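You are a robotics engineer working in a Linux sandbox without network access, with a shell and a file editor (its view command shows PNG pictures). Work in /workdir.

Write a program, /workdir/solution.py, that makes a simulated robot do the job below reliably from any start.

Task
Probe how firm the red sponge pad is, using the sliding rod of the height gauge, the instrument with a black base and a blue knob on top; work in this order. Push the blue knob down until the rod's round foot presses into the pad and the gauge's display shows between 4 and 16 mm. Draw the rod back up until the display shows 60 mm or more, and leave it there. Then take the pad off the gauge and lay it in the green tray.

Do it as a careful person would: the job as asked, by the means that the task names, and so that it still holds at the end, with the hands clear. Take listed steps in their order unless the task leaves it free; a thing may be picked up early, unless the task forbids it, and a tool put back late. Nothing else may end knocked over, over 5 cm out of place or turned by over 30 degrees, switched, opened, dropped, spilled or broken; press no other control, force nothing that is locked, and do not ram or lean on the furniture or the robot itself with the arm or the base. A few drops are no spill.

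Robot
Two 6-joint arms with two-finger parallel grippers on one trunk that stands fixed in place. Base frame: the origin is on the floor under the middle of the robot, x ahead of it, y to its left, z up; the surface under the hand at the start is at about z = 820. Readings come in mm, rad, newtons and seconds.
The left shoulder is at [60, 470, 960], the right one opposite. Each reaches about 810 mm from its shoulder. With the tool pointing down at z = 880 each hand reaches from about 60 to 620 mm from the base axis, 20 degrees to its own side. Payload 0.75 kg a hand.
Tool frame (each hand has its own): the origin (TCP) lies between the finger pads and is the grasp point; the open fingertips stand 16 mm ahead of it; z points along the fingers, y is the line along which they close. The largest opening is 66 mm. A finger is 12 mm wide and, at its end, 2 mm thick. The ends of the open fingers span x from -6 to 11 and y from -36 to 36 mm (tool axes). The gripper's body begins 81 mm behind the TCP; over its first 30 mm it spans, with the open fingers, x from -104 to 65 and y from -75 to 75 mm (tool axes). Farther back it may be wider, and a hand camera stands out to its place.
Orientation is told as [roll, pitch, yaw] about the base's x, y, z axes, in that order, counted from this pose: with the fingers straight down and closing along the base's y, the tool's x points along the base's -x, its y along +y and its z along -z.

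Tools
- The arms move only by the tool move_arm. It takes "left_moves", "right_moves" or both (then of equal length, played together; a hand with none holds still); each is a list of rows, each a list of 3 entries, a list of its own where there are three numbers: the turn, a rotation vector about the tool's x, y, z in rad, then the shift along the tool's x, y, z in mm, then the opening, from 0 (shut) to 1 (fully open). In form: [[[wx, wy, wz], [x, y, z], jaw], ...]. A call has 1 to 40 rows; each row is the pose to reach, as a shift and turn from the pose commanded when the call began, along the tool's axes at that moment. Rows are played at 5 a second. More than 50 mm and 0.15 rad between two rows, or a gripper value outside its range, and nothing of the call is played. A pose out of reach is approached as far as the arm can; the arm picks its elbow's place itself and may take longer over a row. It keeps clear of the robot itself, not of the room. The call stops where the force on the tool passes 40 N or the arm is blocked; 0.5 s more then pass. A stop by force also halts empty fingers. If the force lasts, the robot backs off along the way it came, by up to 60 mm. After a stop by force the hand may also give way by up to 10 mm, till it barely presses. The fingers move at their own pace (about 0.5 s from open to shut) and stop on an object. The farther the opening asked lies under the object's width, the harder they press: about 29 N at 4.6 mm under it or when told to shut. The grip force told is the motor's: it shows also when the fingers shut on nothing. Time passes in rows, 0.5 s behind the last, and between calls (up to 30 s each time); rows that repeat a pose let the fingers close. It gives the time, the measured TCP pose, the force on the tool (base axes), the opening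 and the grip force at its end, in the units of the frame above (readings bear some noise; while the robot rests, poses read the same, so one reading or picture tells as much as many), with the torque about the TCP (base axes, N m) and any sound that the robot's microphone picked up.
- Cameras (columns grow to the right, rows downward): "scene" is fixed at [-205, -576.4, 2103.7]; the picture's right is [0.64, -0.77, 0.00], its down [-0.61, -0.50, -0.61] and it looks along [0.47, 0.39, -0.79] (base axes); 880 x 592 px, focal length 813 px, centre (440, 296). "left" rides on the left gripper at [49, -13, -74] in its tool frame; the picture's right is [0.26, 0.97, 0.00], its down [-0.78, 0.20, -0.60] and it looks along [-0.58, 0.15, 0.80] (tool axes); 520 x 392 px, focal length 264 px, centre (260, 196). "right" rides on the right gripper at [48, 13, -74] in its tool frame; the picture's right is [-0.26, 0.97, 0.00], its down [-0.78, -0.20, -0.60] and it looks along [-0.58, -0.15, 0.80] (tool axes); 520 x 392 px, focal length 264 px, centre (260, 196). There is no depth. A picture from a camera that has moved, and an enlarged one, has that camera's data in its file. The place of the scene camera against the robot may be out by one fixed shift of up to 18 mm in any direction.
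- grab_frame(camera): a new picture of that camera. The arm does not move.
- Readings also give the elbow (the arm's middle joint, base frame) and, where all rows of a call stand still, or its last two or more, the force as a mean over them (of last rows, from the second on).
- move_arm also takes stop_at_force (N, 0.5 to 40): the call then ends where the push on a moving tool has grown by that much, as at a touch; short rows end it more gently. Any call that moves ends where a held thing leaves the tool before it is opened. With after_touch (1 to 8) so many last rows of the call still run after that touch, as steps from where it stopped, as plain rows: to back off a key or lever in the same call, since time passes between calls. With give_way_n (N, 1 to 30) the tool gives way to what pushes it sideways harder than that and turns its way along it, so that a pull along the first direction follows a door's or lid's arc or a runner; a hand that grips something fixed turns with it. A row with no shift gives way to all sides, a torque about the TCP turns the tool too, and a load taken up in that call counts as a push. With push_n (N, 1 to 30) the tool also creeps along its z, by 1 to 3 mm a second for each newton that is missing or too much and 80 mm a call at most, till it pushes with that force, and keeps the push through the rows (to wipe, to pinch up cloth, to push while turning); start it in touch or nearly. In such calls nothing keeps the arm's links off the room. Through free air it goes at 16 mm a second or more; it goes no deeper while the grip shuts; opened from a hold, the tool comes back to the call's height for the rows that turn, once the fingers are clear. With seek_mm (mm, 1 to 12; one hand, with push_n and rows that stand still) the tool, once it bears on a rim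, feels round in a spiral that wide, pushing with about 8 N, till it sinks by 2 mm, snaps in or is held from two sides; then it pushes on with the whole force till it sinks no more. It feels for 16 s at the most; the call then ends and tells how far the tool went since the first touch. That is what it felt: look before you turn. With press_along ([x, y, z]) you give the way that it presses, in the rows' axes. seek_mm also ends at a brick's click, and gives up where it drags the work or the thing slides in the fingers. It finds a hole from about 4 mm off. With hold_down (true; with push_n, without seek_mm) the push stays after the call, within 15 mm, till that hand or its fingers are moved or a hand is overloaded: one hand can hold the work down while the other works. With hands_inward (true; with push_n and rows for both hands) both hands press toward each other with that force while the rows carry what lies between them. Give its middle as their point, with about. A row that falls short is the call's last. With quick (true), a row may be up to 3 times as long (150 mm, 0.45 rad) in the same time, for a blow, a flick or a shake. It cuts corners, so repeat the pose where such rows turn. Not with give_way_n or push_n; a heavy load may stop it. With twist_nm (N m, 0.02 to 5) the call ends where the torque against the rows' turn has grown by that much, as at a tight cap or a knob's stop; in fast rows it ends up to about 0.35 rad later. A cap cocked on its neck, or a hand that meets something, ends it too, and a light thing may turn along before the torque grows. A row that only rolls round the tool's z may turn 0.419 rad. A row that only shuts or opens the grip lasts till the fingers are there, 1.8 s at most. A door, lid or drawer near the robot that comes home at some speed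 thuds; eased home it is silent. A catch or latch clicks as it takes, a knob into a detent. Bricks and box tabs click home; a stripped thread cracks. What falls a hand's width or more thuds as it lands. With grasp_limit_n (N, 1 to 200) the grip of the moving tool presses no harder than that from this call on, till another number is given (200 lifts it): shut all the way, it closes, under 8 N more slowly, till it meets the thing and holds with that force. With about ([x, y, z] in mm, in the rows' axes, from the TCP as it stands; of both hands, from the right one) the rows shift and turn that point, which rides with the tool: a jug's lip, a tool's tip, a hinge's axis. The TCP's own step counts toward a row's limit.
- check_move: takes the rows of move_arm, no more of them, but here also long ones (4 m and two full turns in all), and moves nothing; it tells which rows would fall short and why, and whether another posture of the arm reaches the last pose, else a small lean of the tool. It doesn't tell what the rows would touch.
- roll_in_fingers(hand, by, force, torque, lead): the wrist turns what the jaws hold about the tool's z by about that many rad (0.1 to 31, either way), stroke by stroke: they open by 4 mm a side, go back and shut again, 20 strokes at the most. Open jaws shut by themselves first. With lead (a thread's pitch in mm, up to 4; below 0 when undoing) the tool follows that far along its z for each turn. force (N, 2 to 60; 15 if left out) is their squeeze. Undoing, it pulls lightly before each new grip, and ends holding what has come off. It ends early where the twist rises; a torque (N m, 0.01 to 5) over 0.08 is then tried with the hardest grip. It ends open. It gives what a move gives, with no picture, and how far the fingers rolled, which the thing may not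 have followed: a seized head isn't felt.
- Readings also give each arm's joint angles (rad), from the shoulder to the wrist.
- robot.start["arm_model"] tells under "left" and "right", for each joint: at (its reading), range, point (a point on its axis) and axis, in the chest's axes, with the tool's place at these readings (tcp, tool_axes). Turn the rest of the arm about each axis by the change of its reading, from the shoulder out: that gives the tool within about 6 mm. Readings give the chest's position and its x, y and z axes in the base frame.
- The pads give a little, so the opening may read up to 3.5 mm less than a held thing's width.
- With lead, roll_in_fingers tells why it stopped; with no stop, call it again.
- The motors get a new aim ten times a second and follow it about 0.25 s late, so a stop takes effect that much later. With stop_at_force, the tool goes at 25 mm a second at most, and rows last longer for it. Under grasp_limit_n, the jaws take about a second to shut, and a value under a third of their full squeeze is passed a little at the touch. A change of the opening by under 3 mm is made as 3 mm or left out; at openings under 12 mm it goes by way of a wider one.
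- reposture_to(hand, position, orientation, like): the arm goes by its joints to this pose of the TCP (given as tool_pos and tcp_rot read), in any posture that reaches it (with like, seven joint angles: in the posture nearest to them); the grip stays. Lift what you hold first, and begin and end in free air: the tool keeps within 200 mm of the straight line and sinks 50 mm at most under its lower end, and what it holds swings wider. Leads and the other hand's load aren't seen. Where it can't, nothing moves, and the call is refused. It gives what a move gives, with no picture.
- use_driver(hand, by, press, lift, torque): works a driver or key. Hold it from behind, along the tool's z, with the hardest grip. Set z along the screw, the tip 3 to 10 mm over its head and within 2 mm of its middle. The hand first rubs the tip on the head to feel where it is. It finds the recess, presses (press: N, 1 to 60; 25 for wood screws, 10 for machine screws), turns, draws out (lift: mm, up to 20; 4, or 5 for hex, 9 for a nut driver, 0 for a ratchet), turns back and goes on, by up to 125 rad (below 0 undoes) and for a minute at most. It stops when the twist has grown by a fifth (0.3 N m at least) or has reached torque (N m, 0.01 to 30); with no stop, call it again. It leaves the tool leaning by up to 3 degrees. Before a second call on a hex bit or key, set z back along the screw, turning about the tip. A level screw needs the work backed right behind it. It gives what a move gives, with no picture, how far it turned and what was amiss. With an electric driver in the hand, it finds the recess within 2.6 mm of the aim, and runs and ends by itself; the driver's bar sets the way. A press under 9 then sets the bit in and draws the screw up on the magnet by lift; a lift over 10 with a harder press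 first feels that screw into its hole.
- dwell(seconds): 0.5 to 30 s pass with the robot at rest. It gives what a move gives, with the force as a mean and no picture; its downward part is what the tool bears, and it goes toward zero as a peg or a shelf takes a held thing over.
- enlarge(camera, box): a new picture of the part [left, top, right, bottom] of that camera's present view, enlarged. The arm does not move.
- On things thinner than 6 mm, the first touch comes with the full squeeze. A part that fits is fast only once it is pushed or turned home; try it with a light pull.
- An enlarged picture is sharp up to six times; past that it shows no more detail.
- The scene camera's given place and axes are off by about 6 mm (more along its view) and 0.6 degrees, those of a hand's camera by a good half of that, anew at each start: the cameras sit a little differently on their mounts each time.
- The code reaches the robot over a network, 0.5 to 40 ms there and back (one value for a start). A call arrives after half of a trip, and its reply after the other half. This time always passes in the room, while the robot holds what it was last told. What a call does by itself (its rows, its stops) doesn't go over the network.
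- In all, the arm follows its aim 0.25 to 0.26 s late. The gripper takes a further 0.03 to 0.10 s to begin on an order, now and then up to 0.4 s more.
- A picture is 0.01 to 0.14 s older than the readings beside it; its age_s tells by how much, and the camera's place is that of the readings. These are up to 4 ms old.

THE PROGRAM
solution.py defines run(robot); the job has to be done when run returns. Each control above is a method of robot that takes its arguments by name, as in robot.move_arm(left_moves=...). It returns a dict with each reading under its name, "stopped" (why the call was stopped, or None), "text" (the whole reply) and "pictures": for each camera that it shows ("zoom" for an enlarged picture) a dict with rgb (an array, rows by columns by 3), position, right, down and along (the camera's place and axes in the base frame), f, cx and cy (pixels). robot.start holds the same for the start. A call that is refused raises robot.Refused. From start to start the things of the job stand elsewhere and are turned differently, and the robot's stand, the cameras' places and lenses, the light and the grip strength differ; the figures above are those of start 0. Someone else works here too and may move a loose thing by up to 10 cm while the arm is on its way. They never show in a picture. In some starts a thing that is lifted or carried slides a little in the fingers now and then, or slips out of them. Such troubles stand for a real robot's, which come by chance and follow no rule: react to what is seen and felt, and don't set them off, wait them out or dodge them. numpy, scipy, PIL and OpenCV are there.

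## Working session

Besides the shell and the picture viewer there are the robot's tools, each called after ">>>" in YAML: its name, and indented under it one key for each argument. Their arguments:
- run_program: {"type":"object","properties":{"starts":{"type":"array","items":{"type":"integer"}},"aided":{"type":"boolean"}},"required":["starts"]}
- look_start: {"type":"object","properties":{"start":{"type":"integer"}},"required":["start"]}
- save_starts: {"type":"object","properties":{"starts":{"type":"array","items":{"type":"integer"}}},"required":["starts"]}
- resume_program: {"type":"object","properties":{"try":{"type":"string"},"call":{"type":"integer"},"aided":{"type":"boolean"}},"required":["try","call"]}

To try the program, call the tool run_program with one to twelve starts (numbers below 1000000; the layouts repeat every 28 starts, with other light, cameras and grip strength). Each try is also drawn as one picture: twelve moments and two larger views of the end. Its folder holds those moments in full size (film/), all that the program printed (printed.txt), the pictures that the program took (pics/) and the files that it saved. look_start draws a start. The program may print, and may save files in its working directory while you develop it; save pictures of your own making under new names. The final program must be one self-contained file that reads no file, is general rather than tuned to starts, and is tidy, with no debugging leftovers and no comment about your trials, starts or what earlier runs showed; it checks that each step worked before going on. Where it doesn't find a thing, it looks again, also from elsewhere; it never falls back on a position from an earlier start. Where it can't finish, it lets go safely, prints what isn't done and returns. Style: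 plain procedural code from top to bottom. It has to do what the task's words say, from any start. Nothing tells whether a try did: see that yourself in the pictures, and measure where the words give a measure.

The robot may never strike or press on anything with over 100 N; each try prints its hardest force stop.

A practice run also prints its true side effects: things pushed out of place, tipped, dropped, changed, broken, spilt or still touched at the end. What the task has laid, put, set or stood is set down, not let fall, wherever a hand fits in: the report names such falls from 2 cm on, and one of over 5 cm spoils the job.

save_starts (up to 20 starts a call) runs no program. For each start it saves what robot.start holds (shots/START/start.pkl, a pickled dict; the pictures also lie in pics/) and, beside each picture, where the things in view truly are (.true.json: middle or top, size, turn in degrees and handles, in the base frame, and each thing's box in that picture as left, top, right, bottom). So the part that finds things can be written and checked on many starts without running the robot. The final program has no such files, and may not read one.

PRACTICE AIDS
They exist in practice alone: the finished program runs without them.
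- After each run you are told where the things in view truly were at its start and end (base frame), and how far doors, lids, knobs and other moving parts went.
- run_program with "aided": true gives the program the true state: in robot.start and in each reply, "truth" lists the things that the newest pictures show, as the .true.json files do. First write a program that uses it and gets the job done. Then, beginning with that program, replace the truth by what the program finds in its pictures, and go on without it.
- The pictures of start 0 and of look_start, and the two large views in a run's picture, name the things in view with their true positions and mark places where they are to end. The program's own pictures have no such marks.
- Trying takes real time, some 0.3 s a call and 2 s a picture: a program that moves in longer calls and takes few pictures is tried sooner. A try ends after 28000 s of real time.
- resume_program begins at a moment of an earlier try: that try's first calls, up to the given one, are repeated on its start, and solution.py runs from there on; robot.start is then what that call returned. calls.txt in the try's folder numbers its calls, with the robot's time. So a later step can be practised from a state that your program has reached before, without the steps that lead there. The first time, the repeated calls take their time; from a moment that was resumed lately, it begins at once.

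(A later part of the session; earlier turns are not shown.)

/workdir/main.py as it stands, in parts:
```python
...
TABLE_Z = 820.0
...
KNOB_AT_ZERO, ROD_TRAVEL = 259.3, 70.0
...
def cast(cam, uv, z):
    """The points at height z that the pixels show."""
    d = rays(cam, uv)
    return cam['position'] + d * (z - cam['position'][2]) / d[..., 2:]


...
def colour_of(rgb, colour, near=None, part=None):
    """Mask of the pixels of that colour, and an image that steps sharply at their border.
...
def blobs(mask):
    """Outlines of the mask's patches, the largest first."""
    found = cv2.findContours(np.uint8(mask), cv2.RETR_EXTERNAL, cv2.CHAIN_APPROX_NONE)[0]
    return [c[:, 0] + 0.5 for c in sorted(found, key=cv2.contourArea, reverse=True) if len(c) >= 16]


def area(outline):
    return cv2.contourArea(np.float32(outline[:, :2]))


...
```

View /workdir/runs/027_start67205/film.png

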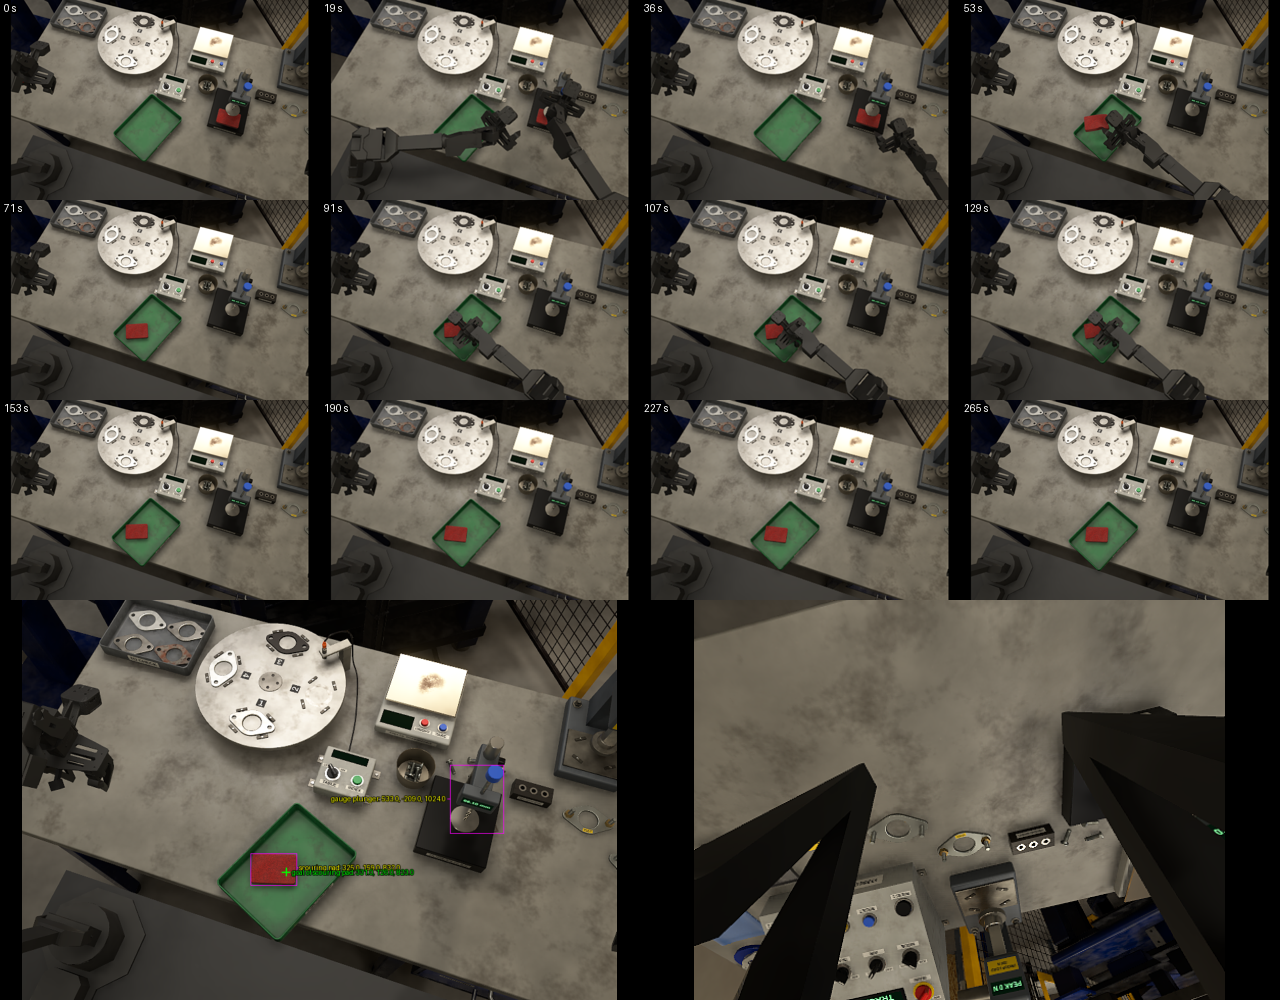

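```bash
cd /workdir; cat > /tmp/m.py <<'E'
import cv2,numpy as np,sys
d=sys.argv[1]; ims=[]
for n in sys.argv[2:]:
    im=cv2.imread(f'{d}/pics/{n}.png'); im=cv2.resize(im,(520,392)); cv2.putText(im,n,(5,20),0,.7,(0,255,255),2); ims.append(im)
while len(ims)%3: ims.append(0*ims[0])
cv2.imwrite('/tmp/m.png',np.vstack([np.hstack(ims[i:i+3]) for i in range(0,len(ims),3)]))
E
python /tmp/m.py runs/027_start67205 047_right 059_right 064_right 081_scene 085_right 103_right; cat src/z_debug.py; cat dev/tr.sh
```

```text
import pickle as _pk
np.set_printoptions(suppress=True, precision=1, linewidth=220)
_T = {}; _L = []
def _wrap(name, after):
    f = globals()[name]
    def g(*a, **k):
        try:
            r = f(*a, **k)
        except Trouble as e:
            after(None, *a, **k); print('   !!', name, e); raise
        after(r, *a, **k)
        if name in ('refine_pad', 'refine_knob', 'display_value', 'hand_picture'): _L.append((name, _T['n'], a if name != 'hand_picture' else (a[1], tool_pose(*a)), k, r, _T.get('scouring pad')))
        return r
    globals()[name] = g
def _ypr(R): return Rotation.from_matrix(R).as_euler('xyz', degrees=True)
def _m(r, job, hand, pose, step=0, rest=0):
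    p, R = tool_pose(job, hand); d = job.readings
    print(f" [{_T['n']}] t={d['time']:.1f}", hand[0], 'to', pose[0], 'err', p - pose[0], np.degrees(Rotation.from_matrix(R @ pose[1].T).as_rotvec()), 'F', d[hand + '_wrist_force'], 'w', d[hand + '_grip_width'], d[hand + '_grasp_force'], 'j', np.degrees(d[hand + '_joint angles'])[4:].round(), (d['stopped'] or '')[:90], [l[:120] for l in d['text'].split('\n') if 'reach' in l or 'sound' in l or 'hear' in l] or '')
_wrap('move', _m)
_wrap('touch_down', lambda r, job, hand, t=None: (print('   touch', t), _m(r, job, hand, tool_pose(job, hand))))
_fs = fit_shape
def fit_shape(*a, **k):
    r = _fs(*a, **k); _T.setdefault('sh', []).append(round(float(r[1]), 2)); return r
def _sh():
    return _T.pop('sh', [])
def _tp():
    t = _T.get('scouring pad'); return '' if not t else f"TRUE {t['centre']} {[c[2] for c in t.get('corners', [])]}"
_wrap('refine_pad', lambda r, pic, pad, on_gauge, roughly=False: print(f" [{_T['n']}]   pad", r[0][0], r[0][0] - pad[0], _ypr(r[0][1]), round(r[1], 2), _sh() and '', _tp()))
_wrap('refine_knob', lambda r, pic, k: print(f" [{_T['n']}]   knob", r, None if r is None else r - k, _sh()))
_wrap('find_lying', lambda r, pic, c, s, z, least: print(f" [{_T['n']}]   find", c, r and (r[0], round(heading(r[1][:, 0]), 1)), max(_sh(), default=None)))
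_wrap('find_gauge', lambda r, pic, c: print(f" [{_T['n']}]   gauge", r and (r[0], round(heading(r[1][:, 0]), 1))))
_wrap('display_value', lambda r, pic, g: print(f" [{_T['n']}]   display", r))
_wrap('calibrate_camera', lambda r, pic, t, h: print('   cam', h, r[0]['position'], r[1]))
_wrap('choose_pinch', lambda r, *a: print('   pinch', r))
_wrap('check_hold', lambda r, job: print(f" [{_T['n']}]   hold", job.holder, 'offset', job.offset.get(job.holder), _tp()))
def _sp(r, job, hand, pinch, centres, room_at):
    if r is None: print('   spot none'); return
    t = pinch_pose(*r)
    print('   spot', r[0][0], 'yaw', round(heading(r[0][1][:, 0])), 'dip', r[1][2], 'room', room_at(r[0][0][None], r[0][1]), 'gap', round(float(clearance(job, t, 830))), 'strain', round(float(strain(hand, t)), 1))
_wrap('choose_spot', _sp)
_wrap('tray_has_moved', lambda r, *a: print(f" [{_T['n']}]   tray moved", r))
_wrap('choose_sweep', lambda r, job, c: print('   sweep', c, r and (r[0], r[1][:, 2], r[2][-1] + r[1] @ FINGERTIP, r[3][2] + r[1] @ FINGERTIP, r[3][-1] + r[1] @ FINGERTIP)))
_wrap('hand_picture', lambda *a: 0)
class _R:
    def __init__(s, r): s.r = r; s.start = r.start; s.Refused = r.Refused; _T['n'] = 0
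    def __getattr__(s, n):
        def f(**k):
            r = getattr(s.r, n)(**k); _T['n'] += 1
            for t in r.get('truth', []) if r.get('pictures') else []: _T[t['name']] = t
            return r
        return f
_run = run
def run(robot):
    import io, contextlib
    out = io.StringIO()
    try:
        with contextlib.redirect_stdout(out): _run(_R(robot))
    finally:
        open('trace.txt', 'w').write(out.getvalue()); _pk.dump(_L, open('log.pkl', 'wb'))
        print('\n'.join(l for l in out.getvalue().split('\n') if not l.startswith(' ')))
_wrap('sag_of', lambda r, job: print(f" [{_T['n']}]   sag", r, _tp()))
#!/bin/sh
# tr.sh RUN FROM TO
awk -v a=$2 -v b=$3 '{ if (match($0,/^ \[[0-9]+\]/)) { n=substr($0,3,RLENGTH-3)+0 } if (n>=a && n<=b) print }' runs/$1/trace.txt | sed 's/np.float64//g; s/array//g; s/  */ /g; s/ j \[.*\] *$//' | cut -c1-${4:-175}
```

View /tmp/m.png

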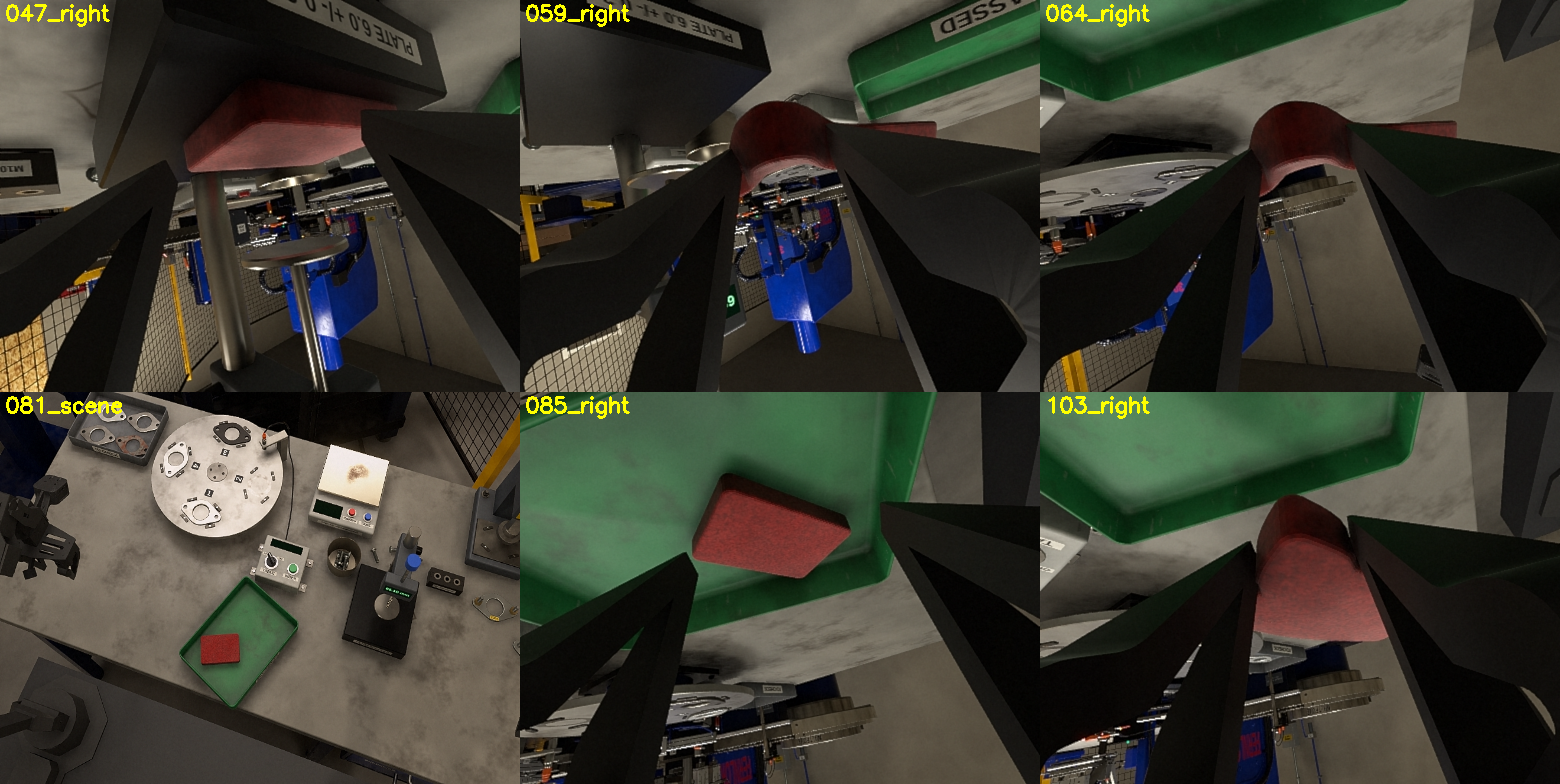

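```bash
cd /workdir; cp -r src src_bak_027; ./build.sh src/z_debug.py; cat build.sh
```

```text
#!/bin/sh
cd /workdir
cat src/a_head.py src/a_digits.py src/b_geom.py src/c_vis.py src/d_ocr.py src/e_plan.py src/f_act.py > main.py
cp main.py solution.py
for f in "$@"; do cat $f >> solution.py; done
python3 -m pyflakes main.py 2>/dev/null; python3 -c "import solution"
```

>>> run_program:
  starts: [67205]
  aided: true

```text
start 67205: the program ran to its end; ended at 81 s after 78 calls; force stops 0; side effects: none; picture: runs/033_start67205/film.png
truly, at the start (base frame, mm): gauge plunger middle [533.0, -210.0, 1026.0], slid to 1.3 (shut 0.0, open 70.0); scouring pad middle [513.0, -210.0, 868.0]; green tray top [373.0, 121.0, 823.0], turned -23.0 degrees
truly, at the end (base frame, mm): gauge plunger middle [533.0, -209.0, 1024.0], slid to 3.8 (shut 0.0, open 70.0); scouring pad middle [333.0, 158.0, 832.0]; green tray top [373.0, 121.0, 823.0], turned -23.0 degrees; steel flange middle [637.0, 325.0, 891.0], turned -90.0 degrees
truly, parts that move: gauge plunger slides from 0 (shut) to 70 (open) mm: 1.3 at the start, 1.3 to 57.5 on the way, 3.8 at the end; round table index button slides from 0 (shut) to 4 (open) mm: -0 at the start, -0 to -0 on the way, -0 at the end; round table power switch turns from 0 (shut) to 90 (open) degrees: 0 at the start, 0 to 0 on the way, 0 at the end
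Rod pressed down: the display shows 12.5 mm.
The rod is up: the display shows 66.3 mm.
The pad lies in the tray.
The rod is up: the display shows 66.2 mm.
Done.
```

```bash
cd /workdir; dev/tr.sh 033_start67205 44 70 220; ls runs | tail -20
```

```text
 [44] t=41.2 r to [ 488.2 -227.1 872.8] err [0. 0. 0.] [0. 0. 0.] F [-8.5, -3.4, 8.7] w 66.1 0.1
 [45] t=42.9 r to [ 488.2 -227.1 872.8] err [ 0.3 1.3 -0.1] [0. 0. 0.4] F [-7.9, -4.2, 8.9] w 48.1 1.4
 [46] t=44.4 r to [ 488.5 -225.8 872.7] err [0.4 0.1 0.1] [ 0.1 -0.1 -0. ] F [-5.4, -2.7, 7.3] w 31.7 2.2
 [46] hold right offset [-15.3 15.3 0. ] TRUE [513.0, -209.0, 868.0] [867.0, 869.0, 869.0, 869.0]
 [47] t=45.4 r to [ 466.5 -243.5 897.9] err [ -0.4 1.4 -17.5] [-1.1 1.9 0.1] F [13.2, 5.2, -8.3] w 31.3 2.0
 [48] t=46.1 r to [ 466.5 -243.5 897.9] err [-1.3 -1.5 0.7] [-0.2 -0.1 -0.2] F [12.7, 6.2, -7.6] w 31.3 1.3
 [48] hold right offset [-27.7 24.1 -6.9] TRUE [513.0, -209.0, 868.0] [867.0, 869.0, 869.0, 869.0]
 [49] t=47.7 r to [ 367.3 -228.5 921.9] err [ 2.8 -3.1 3.6] [ 0.2 -0.4 -0.4] F [12.6, 6.1, -4.3] w 31.3 2.4
 [49] hold right offset [-27.7 24.1 -6.9] TRUE [513.0, -209.0, 868.0] [867.0, 869.0, 869.0, 869.0]
 [50] t=48.6 r to [ 367.3 -228.5 966.9] err [-5. -0.8 -6.6] [-0. 0.6 0. ] F [-0.1, -0.2, -7.6] w 31.3 1.9
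 [50] hold right offset [-27.7 24.1 -6.9] TRUE [513.0, -209.0, 868.0] [867.0, 869.0, 869.0, 869.0]
 [51] sag 35 TRUE [389.0, -196.0, 953.0] [956.0, 949.0, 954.0, 949.0]
 spot [357.1 128. 831. ] yaw 116 dip 60 room [31.7] gap 16 strain 1.2
 [52] t=52.1 r to [327. 110.5 966.9] err [-0.1 -2.2 10.5] [-0.3 -1.2 0.2] F [-9.6, -18.5, -3.0] w 31.3 1.7
 [53] t=52.9 r to [327. 110.5 966.9] err [-1.2 1.6 0.1] [-0.3 -0.2 0.3] F [-8.2, -13.3, 0.4] w 31.3 2.4
 [53] hold right offset [-27.7 24.1 -6.9] TRUE [389.0, -196.0, 953.0] [956.0, 949.0, 954.0, 949.0]
 [54] tray moved False
 [55] sag 35 TRUE [338.0, 153.0, 962.0] [965.0, 959.0, 965.0, 958.0]
 [56] t=54.3 r to [339.5 146.6 903.4] err [ 1.2 1. -0.5] [ 0.2 -0.2 -0.1] F [-12.9, -29.1, -3.1] w 31.3 1.2
 [57] t=55.4 r to [333.8 130.1 885. ] err [ -1.3 0.5 -24. ] [-1.8 0.9 -0.1] F [13.7, 31.0, -1.3] w 34.0 2.8
 [58] t=56.1 r to [328.7 115.4 863.7] err [-1.7 0.9 0.7] [-0.3 0.2 0.1] F [11.7, 25.4, -2.9] w 31.7 1.1
 [58] hold right offset [-27.7 24.1 -6.9] TRUE [338.0, 153.0, 962.0] [965.0, 959.0, 965.0, 958.0]
 [59] t=56.9 r to [328.7 115.4 845.7] err [ 0.1 0.3 11.4] [ 1. -0.6 0.1] F [8.0, 17.2, 0.5] w 31.7 1.1
 [60] t=57.7 r to [328.7 115.4 845.7] err [0.6 1. 9.4] [ 0.9 -0.4 0. ] F [-9.8, -20.1, 1.3] w 31.7 1.2
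 [61] t=58.4 r to [328.7 115.4 845.7] err [-0.3 -0.1 2. ] [0.2 0.2 0.1] F [-12.3, -22.7, 1.4] w 31.7 0.8
 [61] hold right offset [-27.7 24.1 -6.9] TRUE [338.0, 153.0, 962.0] [965.0, 959.0, 965.0, 958.0]
 touch None
 [63] t=61.9 r to [330.4 118.3 834.9] err [0. 0. 0.] [0. 0. 0.] F [-1.1, -1.5, 6.8] w 31.9 1.2
 [64] t=62.7 r to [330.4 118.3 840.9] err [-0.6 -0.4 -6.6] [-0.1 0.1 0.1] F [-7.2, -13.4, 2.8] w 31.9 1.9
 [65] t=63.4 r to [329.8 117.9 840.3] err [-0.7 -1.6 -6.6] [-0.6 0.2 0. ] F [-6.7, -14.9, 1.5] w 31.9 1.9
 [66] t=64.1 r to [329.1 116.3 839.7] err [-0.6 -1.5 -6.5] [-0.5 0.3 0.1] F [-5.6, -11.4, -2.5] w 31.9 1.3
 [67] t=64.9 r to [328.5 114.8 839.2] err [-0.5 -0.8 -5.4] [-0.5 0.3 0.2] F [-3.6, -8.2, -4.3] w 31.9 1.2
 [68] t=65.6 r to [328. 114. 839.8] err [-0.2 -1.1 -4.8] [-0.5 0.2 -0.1] F [-2.4, -5.5, -6.2] w 31.9 1.8
 [69] t=66.4 r to [327.8 112.9 841. ] err [-0.2 -0.8 -4.5] [-0.2 0.1 -0. ] F [2.7, 6.5, -7.4] w 31.9 1.4
 [70] t=67.1 r to [327.6 112.1 842.5] err [-0.5 -0.7 -1.9] [-0.2 -0. 0.1] F [4.1, 8.0, -8.0] w 31.7 1.4
026_start13
026_start14
026_start17
026_start19
026_start4
026_start6
026_start8
027_start100808
027_start11200
027_start112009
027_start123210
027_start134411
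027_start22401
027_start33602
027_start44803
027_start56004
027_start67205
027_start78406
027_start89607
033_start67205
```

```bash
cd /workdir; cat > dev/t20.py <<'E'
import sys,pickle,json,glob,os,numpy as np,cv2
sys.path.insert(0,'/workdir')
from main import *
np.set_printoptions(suppress=True,precision=2,linewidth=200)
def load(p):
    j=json.load(open(p+'.json')); 
    pic={k:(np.array(v) if isinstance(v,list) else v) for k,v in j.items()}
    pic['rgb']=cv2.imread(p+'.png')[...,::-1].copy(); pic['rise']=30.
    return pic
if __name__=='__main__':
    pic=load('runs/027_start11200/pics/009_right'); print({k:v for k,v in pic.items() if k!='rgb'})
    z=TABLE_Z+KNOB_AT_ZERO+70
    mask = colour_of(pic['rgb'], 'blue')[0]
    for o in blobs(mask):
        p=cast(pic,o,z); print(o.mean(0),area(o),area(p)/28**2,p.mean(0))
    cv2.imwrite('/tmp/m.png',np.hstack([cv2.resize(pic['rgb'][...,::-1],None,fx=1.6,fy=1.6),cv2.resize(np.uint8(np.dstack([mask*255,colour_of(pic['rgb'],'green')[0]*255,0*mask])),None,fx=1.6,fy=1.6)]))
E
python dev/t20.py
```

```text
{'position': array([ 262.3, -284. , 1275. ]), 'right': array([-0.31,  0.95,  0.08]), 'down': array([0.59, 0.13, 0.8 ]), 'along': array([ 0.75,  0.29, -0.6 ]), 'f': 264.3, 'cx': 260.0, 'cy': 196.0, 'age_s': 0.013, 'rise': 30.0}
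[357.69 355.91] 2495.5 3376781.970729008 [5647.22 4377.93 1149.3 ]
[209.68 256.53] 2044.0 7.517712942319827 [ 543.05 -240.37 1149.3 ]
[430.07 378.96] 1008.0 1095824.7349223855 [-9535.93 -9562.32  1149.3 ]
[246.14 363.81] 859.0 403933.23083382205 [10142.28  2988.81  1149.3 ]
[303.17 259.03] 552.0 2.713439664902042 [ 533.45 -128.33 1149.3 ]
[417.02 322.69] 487.5 37.696558095017636 [ 927.82  444.63 1149.3 ]
[283.01 343.99] 253.5 26.45217558302072 [1215.48  123.49 1149.3 ]
[332.88 247.24] 242.0 0.9541588046527717 [ 494.96 -109.55 1149.3 ]
[170.85 287.39] 224.0 1.5749160615069202 [ 647.88 -276.67 1149.3 ]
[153.51 386.62] 79.5 213.9259128731994 [3794.3  -266.08 1149.3 ]
[368.8  280.18] 47.5 0.4556083471126343 [ 591.01   11.86 1149.3 ]
[274.17 242.94] 43.5 0.138686412311639 [ 496.15 -180.84 1149.3 ]
[289.74 236.77] 41.5 0.12010375323630537 [ 480.16 -169.73 1149.3 ]
[393.31 343.69] 26.5 5.66615306155528 [1320.74  688.88 1149.3 ]
[335.09 292.44] 23.5 0.3041587235831049 [ 652.08  -11.25 1149.3 ]
[114. 256.] 23.0 0.06977490873707991 [ 552.58 -338.86 1149.3 ]
[409.   344.06] 22.0 5.594512015609641 [1354.5   808.65 1149.3 ]
[246.5 296.5] 22.0 0.24738849161729712 [ 682.73 -158.14 1149.3 ]
[275.91 388.68] 17.5 198521.2226995558 [-22670.13  -9023.89   1149.3 ]
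[344.36 300.93] 15.5 0.2757516141139845 [ 699.5    37.68 1149.3 ]
[179.36 273.14] 12.0 0.061475395649072846 [ 593.22 -269.83 1149.3 ]
[367.6  267.26] 9.5 0.06294934613254796 [ 543.31  -25.95 1149.3 ]
```

View /tmp/m.png

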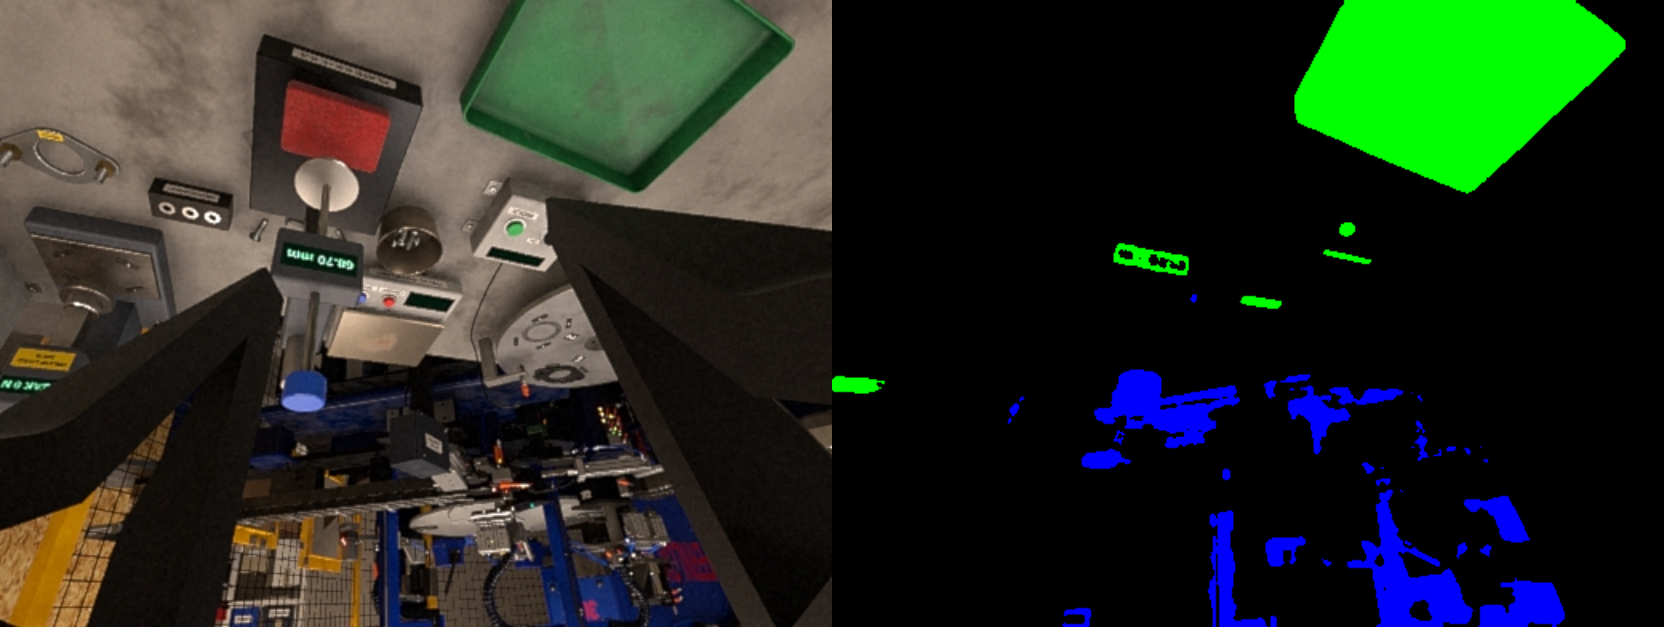

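```bash
cd /workdir; cat > solution.py <<'E'
def run(robot):
    s = robot.start
    print({k: s[k] for k in ('time', 'right_tool_pos', 'right_grip_width', 'right_grasp_force', 'stopped')})
    r = robot.grab_frame(camera='right')
    print([t for t in r.get('truth', []) if 'pad' in t['name']])
    print([robot.dwell(seconds=0.5)['right_grasp_force'] for _ in range(8)])
E
```

```text
(no output)
```

>>> resume_program:
  try: "027_start67205"
  call: 57
  aided: true

```text
start 67205: the program ran to its end; ended at 64 s after 9 calls; force stops 0; side effects: scourer is still touched; picture: runs/034_start67205/film.png
truly, at the start (base frame, mm): gauge plunger middle [533.0, -210.0, 1026.0], slid to 1.3 (shut 0.0, open 70.0); scouring pad middle [513.0, -210.0, 868.0]; green tray top [373.0, 121.0, 823.0], turned -23.0 degrees
truly, at the end (base frame, mm): gauge plunger middle [533.0, -209.0, 1024.0], slid to 3.9 (shut 0.0, open 70.0); scouring pad middle [337.0, 171.0, 847.0]; green tray top [373.0, 121.0, 823.0], turned -23.0 degrees; green tray middle [373.0, 121.0, 840.0], turned -23.0 degrees; round table power switch middle [581.0, 102.0, 872.0], turned to 0.0 degrees (shut 0.0, open 90.0); round table index button middle [581.0, 41.0, 865.0], slid to -0.0 (shut 0.0, open 4.0); steel flange middle [637.0, 325.0, 891.0], turned -90.0 degrees; stud middle [638.0, -80.0, 831.0], turned 175.0 degrees; stud middle [661.0, -75.0, 840.0], turned -87.0 degrees; stud middle [653.0, -80.0, 831.0], turned -5.0 degrees; stud middle [649.0, -89.0, 841.0], turned 88.0 degrees; steel cup middle [660.0, -80.0, 845.0], turned -90.0 degrees; stud middle [667.0, -80.0, 831.0], turned 175.0 degrees; stud middle [682.0, -80.0, 831.0], turned -5.0 degrees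; height gauge middle [560.0, -209.0, 960.0], turned -90.0 degrees
truly, parts that move: gauge plunger slides from 0 (shut) to 70 (open) mm: 1.3 at the start, 1.3 to 57.5 on the way, 3.9 at the end; round table index button slides from 0 (shut) to 4 (open) mm: -0 at the start, -0 to -0 on the way, -0 at the end; round table power switch turns from 0 (shut) to 90 (open) degrees: 0 at the start, 0 to 0 on the way, 0 at the end
{'time': 55.6, 'right_tool_pos': [333.3, 130.3, 860.0], 'right_grip_width': 31.5, 'right_grasp_force': 0.5, 'stopped': None}
[{'name': 'scouring pad', 'centre': [336.0, 172.0, 846.0], 'corners': [[381.0, 138.0, 853.0], [346.0, 228.0, 837.0], [288.0, 200.0, 847.0], [327.0, 114.0, 847.0]], 'top_z': 864.0}]
[1.0, 1.0, 1.5, 0.7, 1.0, 1.8, 1.3, 1.2]
```

>>> resume_program:
  try: "027_start67205"
  call: 59
  aided: true

```text
start 67205: the program ran to its end; ended at 67 s after 9 calls; force stops 0; side effects: scourer is still touched; picture: runs/035_start67205/film.png
truly, at the start (base frame, mm): gauge plunger middle [533.0, -210.0, 1026.0], slid to 1.3 (shut 0.0, open 70.0); scouring pad middle [513.0, -210.0, 868.0]; green tray top [373.0, 121.0, 823.0], turned -23.0 degrees
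truly, at the end (base frame, mm): gauge plunger middle [533.0, -209.0, 1024.0], slid to 3.9 (shut 0.0, open 70.0); scouring pad middle [334.0, 156.0, 850.0]; green tray top [373.0, 121.0, 823.0], turned -23.0 degrees; green tray middle [373.0, 121.0, 840.0], turned -23.0 degrees; round table power switch middle [581.0, 102.0, 872.0], turned to 0.0 degrees (shut 0.0, open 90.0); round table index button middle [581.0, 41.0, 865.0], slid to -0.0 (shut 0.0, open 4.0); stud middle [638.0, -80.0, 831.0], turned 175.0 degrees; steel flange middle [637.0, 325.0, 891.0], turned -90.0 degrees; stud middle [661.0, -75.0, 840.0], turned -87.0 degrees; stud middle [653.0, -80.0, 831.0], turned -5.0 degrees; stud middle [649.0, -89.0, 841.0], turned 88.0 degrees; steel cup middle [660.0, -80.0, 845.0], turned -90.0 degrees; stud middle [667.0, -80.0, 831.0], turned 175.0 degrees; height gauge middle [560.0, -209.0, 960.0], turned -90.0 degrees; stud middle [682.0, -80.0, 831.0], turned -5.0 degrees
truly, parts that move: gauge plunger slides from 0 (shut) to 70 (open) mm: 1.3 at the start, 1.3 to 3.9 on the way, 3.9 at the end; round table power switch turns from 0 (shut) to 90 (open) degrees: 0 at the start, 0 to 0 on the way, 0 at the end; round table index button slides from 0 (shut) to 4 (open) mm: -0 at the start, -0 to -0 on the way, -0 at the end
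{'time': 58.4, 'right_tool_pos': [326.6, 115.2, 865.4], 'right_grip_width': 24.7, 'right_grasp_force': 1.6, 'stopped': None}
[{'name': 'scouring pad', 'centre': [334.0, 156.0, 848.0], 'corners': [[379.0, 123.0, 844.0], [343.0, 212.0, 837.0], [287.0, 187.0, 858.0], [323.0, 100.0, 855.0]], 'top_z': 870.0}]
[0.8, 1.2, 1.4, 1.4, 1.1, 1.2, 1.3, 1.6]
```

>>> resume_program:
  try: "027_start67205"
  call: 62
  aided: true

```text
start 67205: the program ran to its end; ended at 70 s after 9 calls; force stops 0; side effects: none; picture: runs/036_start67205/film.png
truly, at the start (base frame, mm): gauge plunger middle [533.0, -210.0, 1026.0], slid to 1.3 (shut 0.0, open 70.0); scouring pad middle [513.0, -210.0, 868.0]; green tray top [373.0, 121.0, 823.0], turned -23.0 degrees
truly, at the end (base frame, mm): gauge plunger middle [533.0, -209.0, 1024.0], slid to 3.9 (shut 0.0, open 70.0); scouring pad middle [340.0, 164.0, 832.0]; green tray top [373.0, 121.0, 823.0], turned -23.0 degrees; green tray middle [373.0, 121.0, 840.0], turned -23.0 degrees; round table power switch middle [581.0, 102.0, 872.0], turned to 0.0 degrees (shut 0.0, open 90.0); round table index button middle [581.0, 41.0, 865.0], slid to -0.0 (shut 0.0, open 4.0); stud middle [638.0, -80.0, 831.0], turned 175.0 degrees; steel flange middle [637.0, 325.0, 891.0], turned -90.0 degrees; stud middle [661.0, -75.0, 840.0], turned -87.0 degrees; stud middle [653.0, -80.0, 831.0], turned -5.0 degrees; stud middle [649.0, -89.0, 841.0], turned 88.0 degrees; steel cup middle [660.0, -80.0, 845.0], turned -90.0 degrees; stud middle [667.0, -80.0, 831.0], turned 175.0 degrees; height gauge middle [560.0, -209.0, 960.0], turned -90.0 degrees; stud middle [682.0, -80.0, 831.0], turned -5.0 degrees
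truly, parts that move: gauge plunger slides from 0 (shut) to 70 (open) mm: 1.3 at the start, 1.3 to 3.9 on the way, 3.9 at the end; round table power switch turns from 0 (shut) to 90 (open) degrees: 0 at the start, 0 to 0 on the way, 0 at the end; round table index button slides from 0 (shut) to 4 (open) mm: -0 at the start, -0 to -0 on the way, -0 at the end
{'time': 61.6, 'right_tool_pos': [330.8, 116.1, 848.8], 'right_grip_width': 19.6, 'right_grasp_force': 0.1, 'stopped': None}
[{'name': 'scouring pad', 'centre': [340.0, 164.0, 832.0], 'corners': [[387.0, 131.0, 831.0], [352.0, 220.0, 833.0], [292.0, 196.0, 833.0], [328.0, 107.0, 833.0]], 'top_z': 840.0}]
[0.2, 0.1, 0.1, 0.1, 0.1, 0.0, 0.0, 0.0]
```

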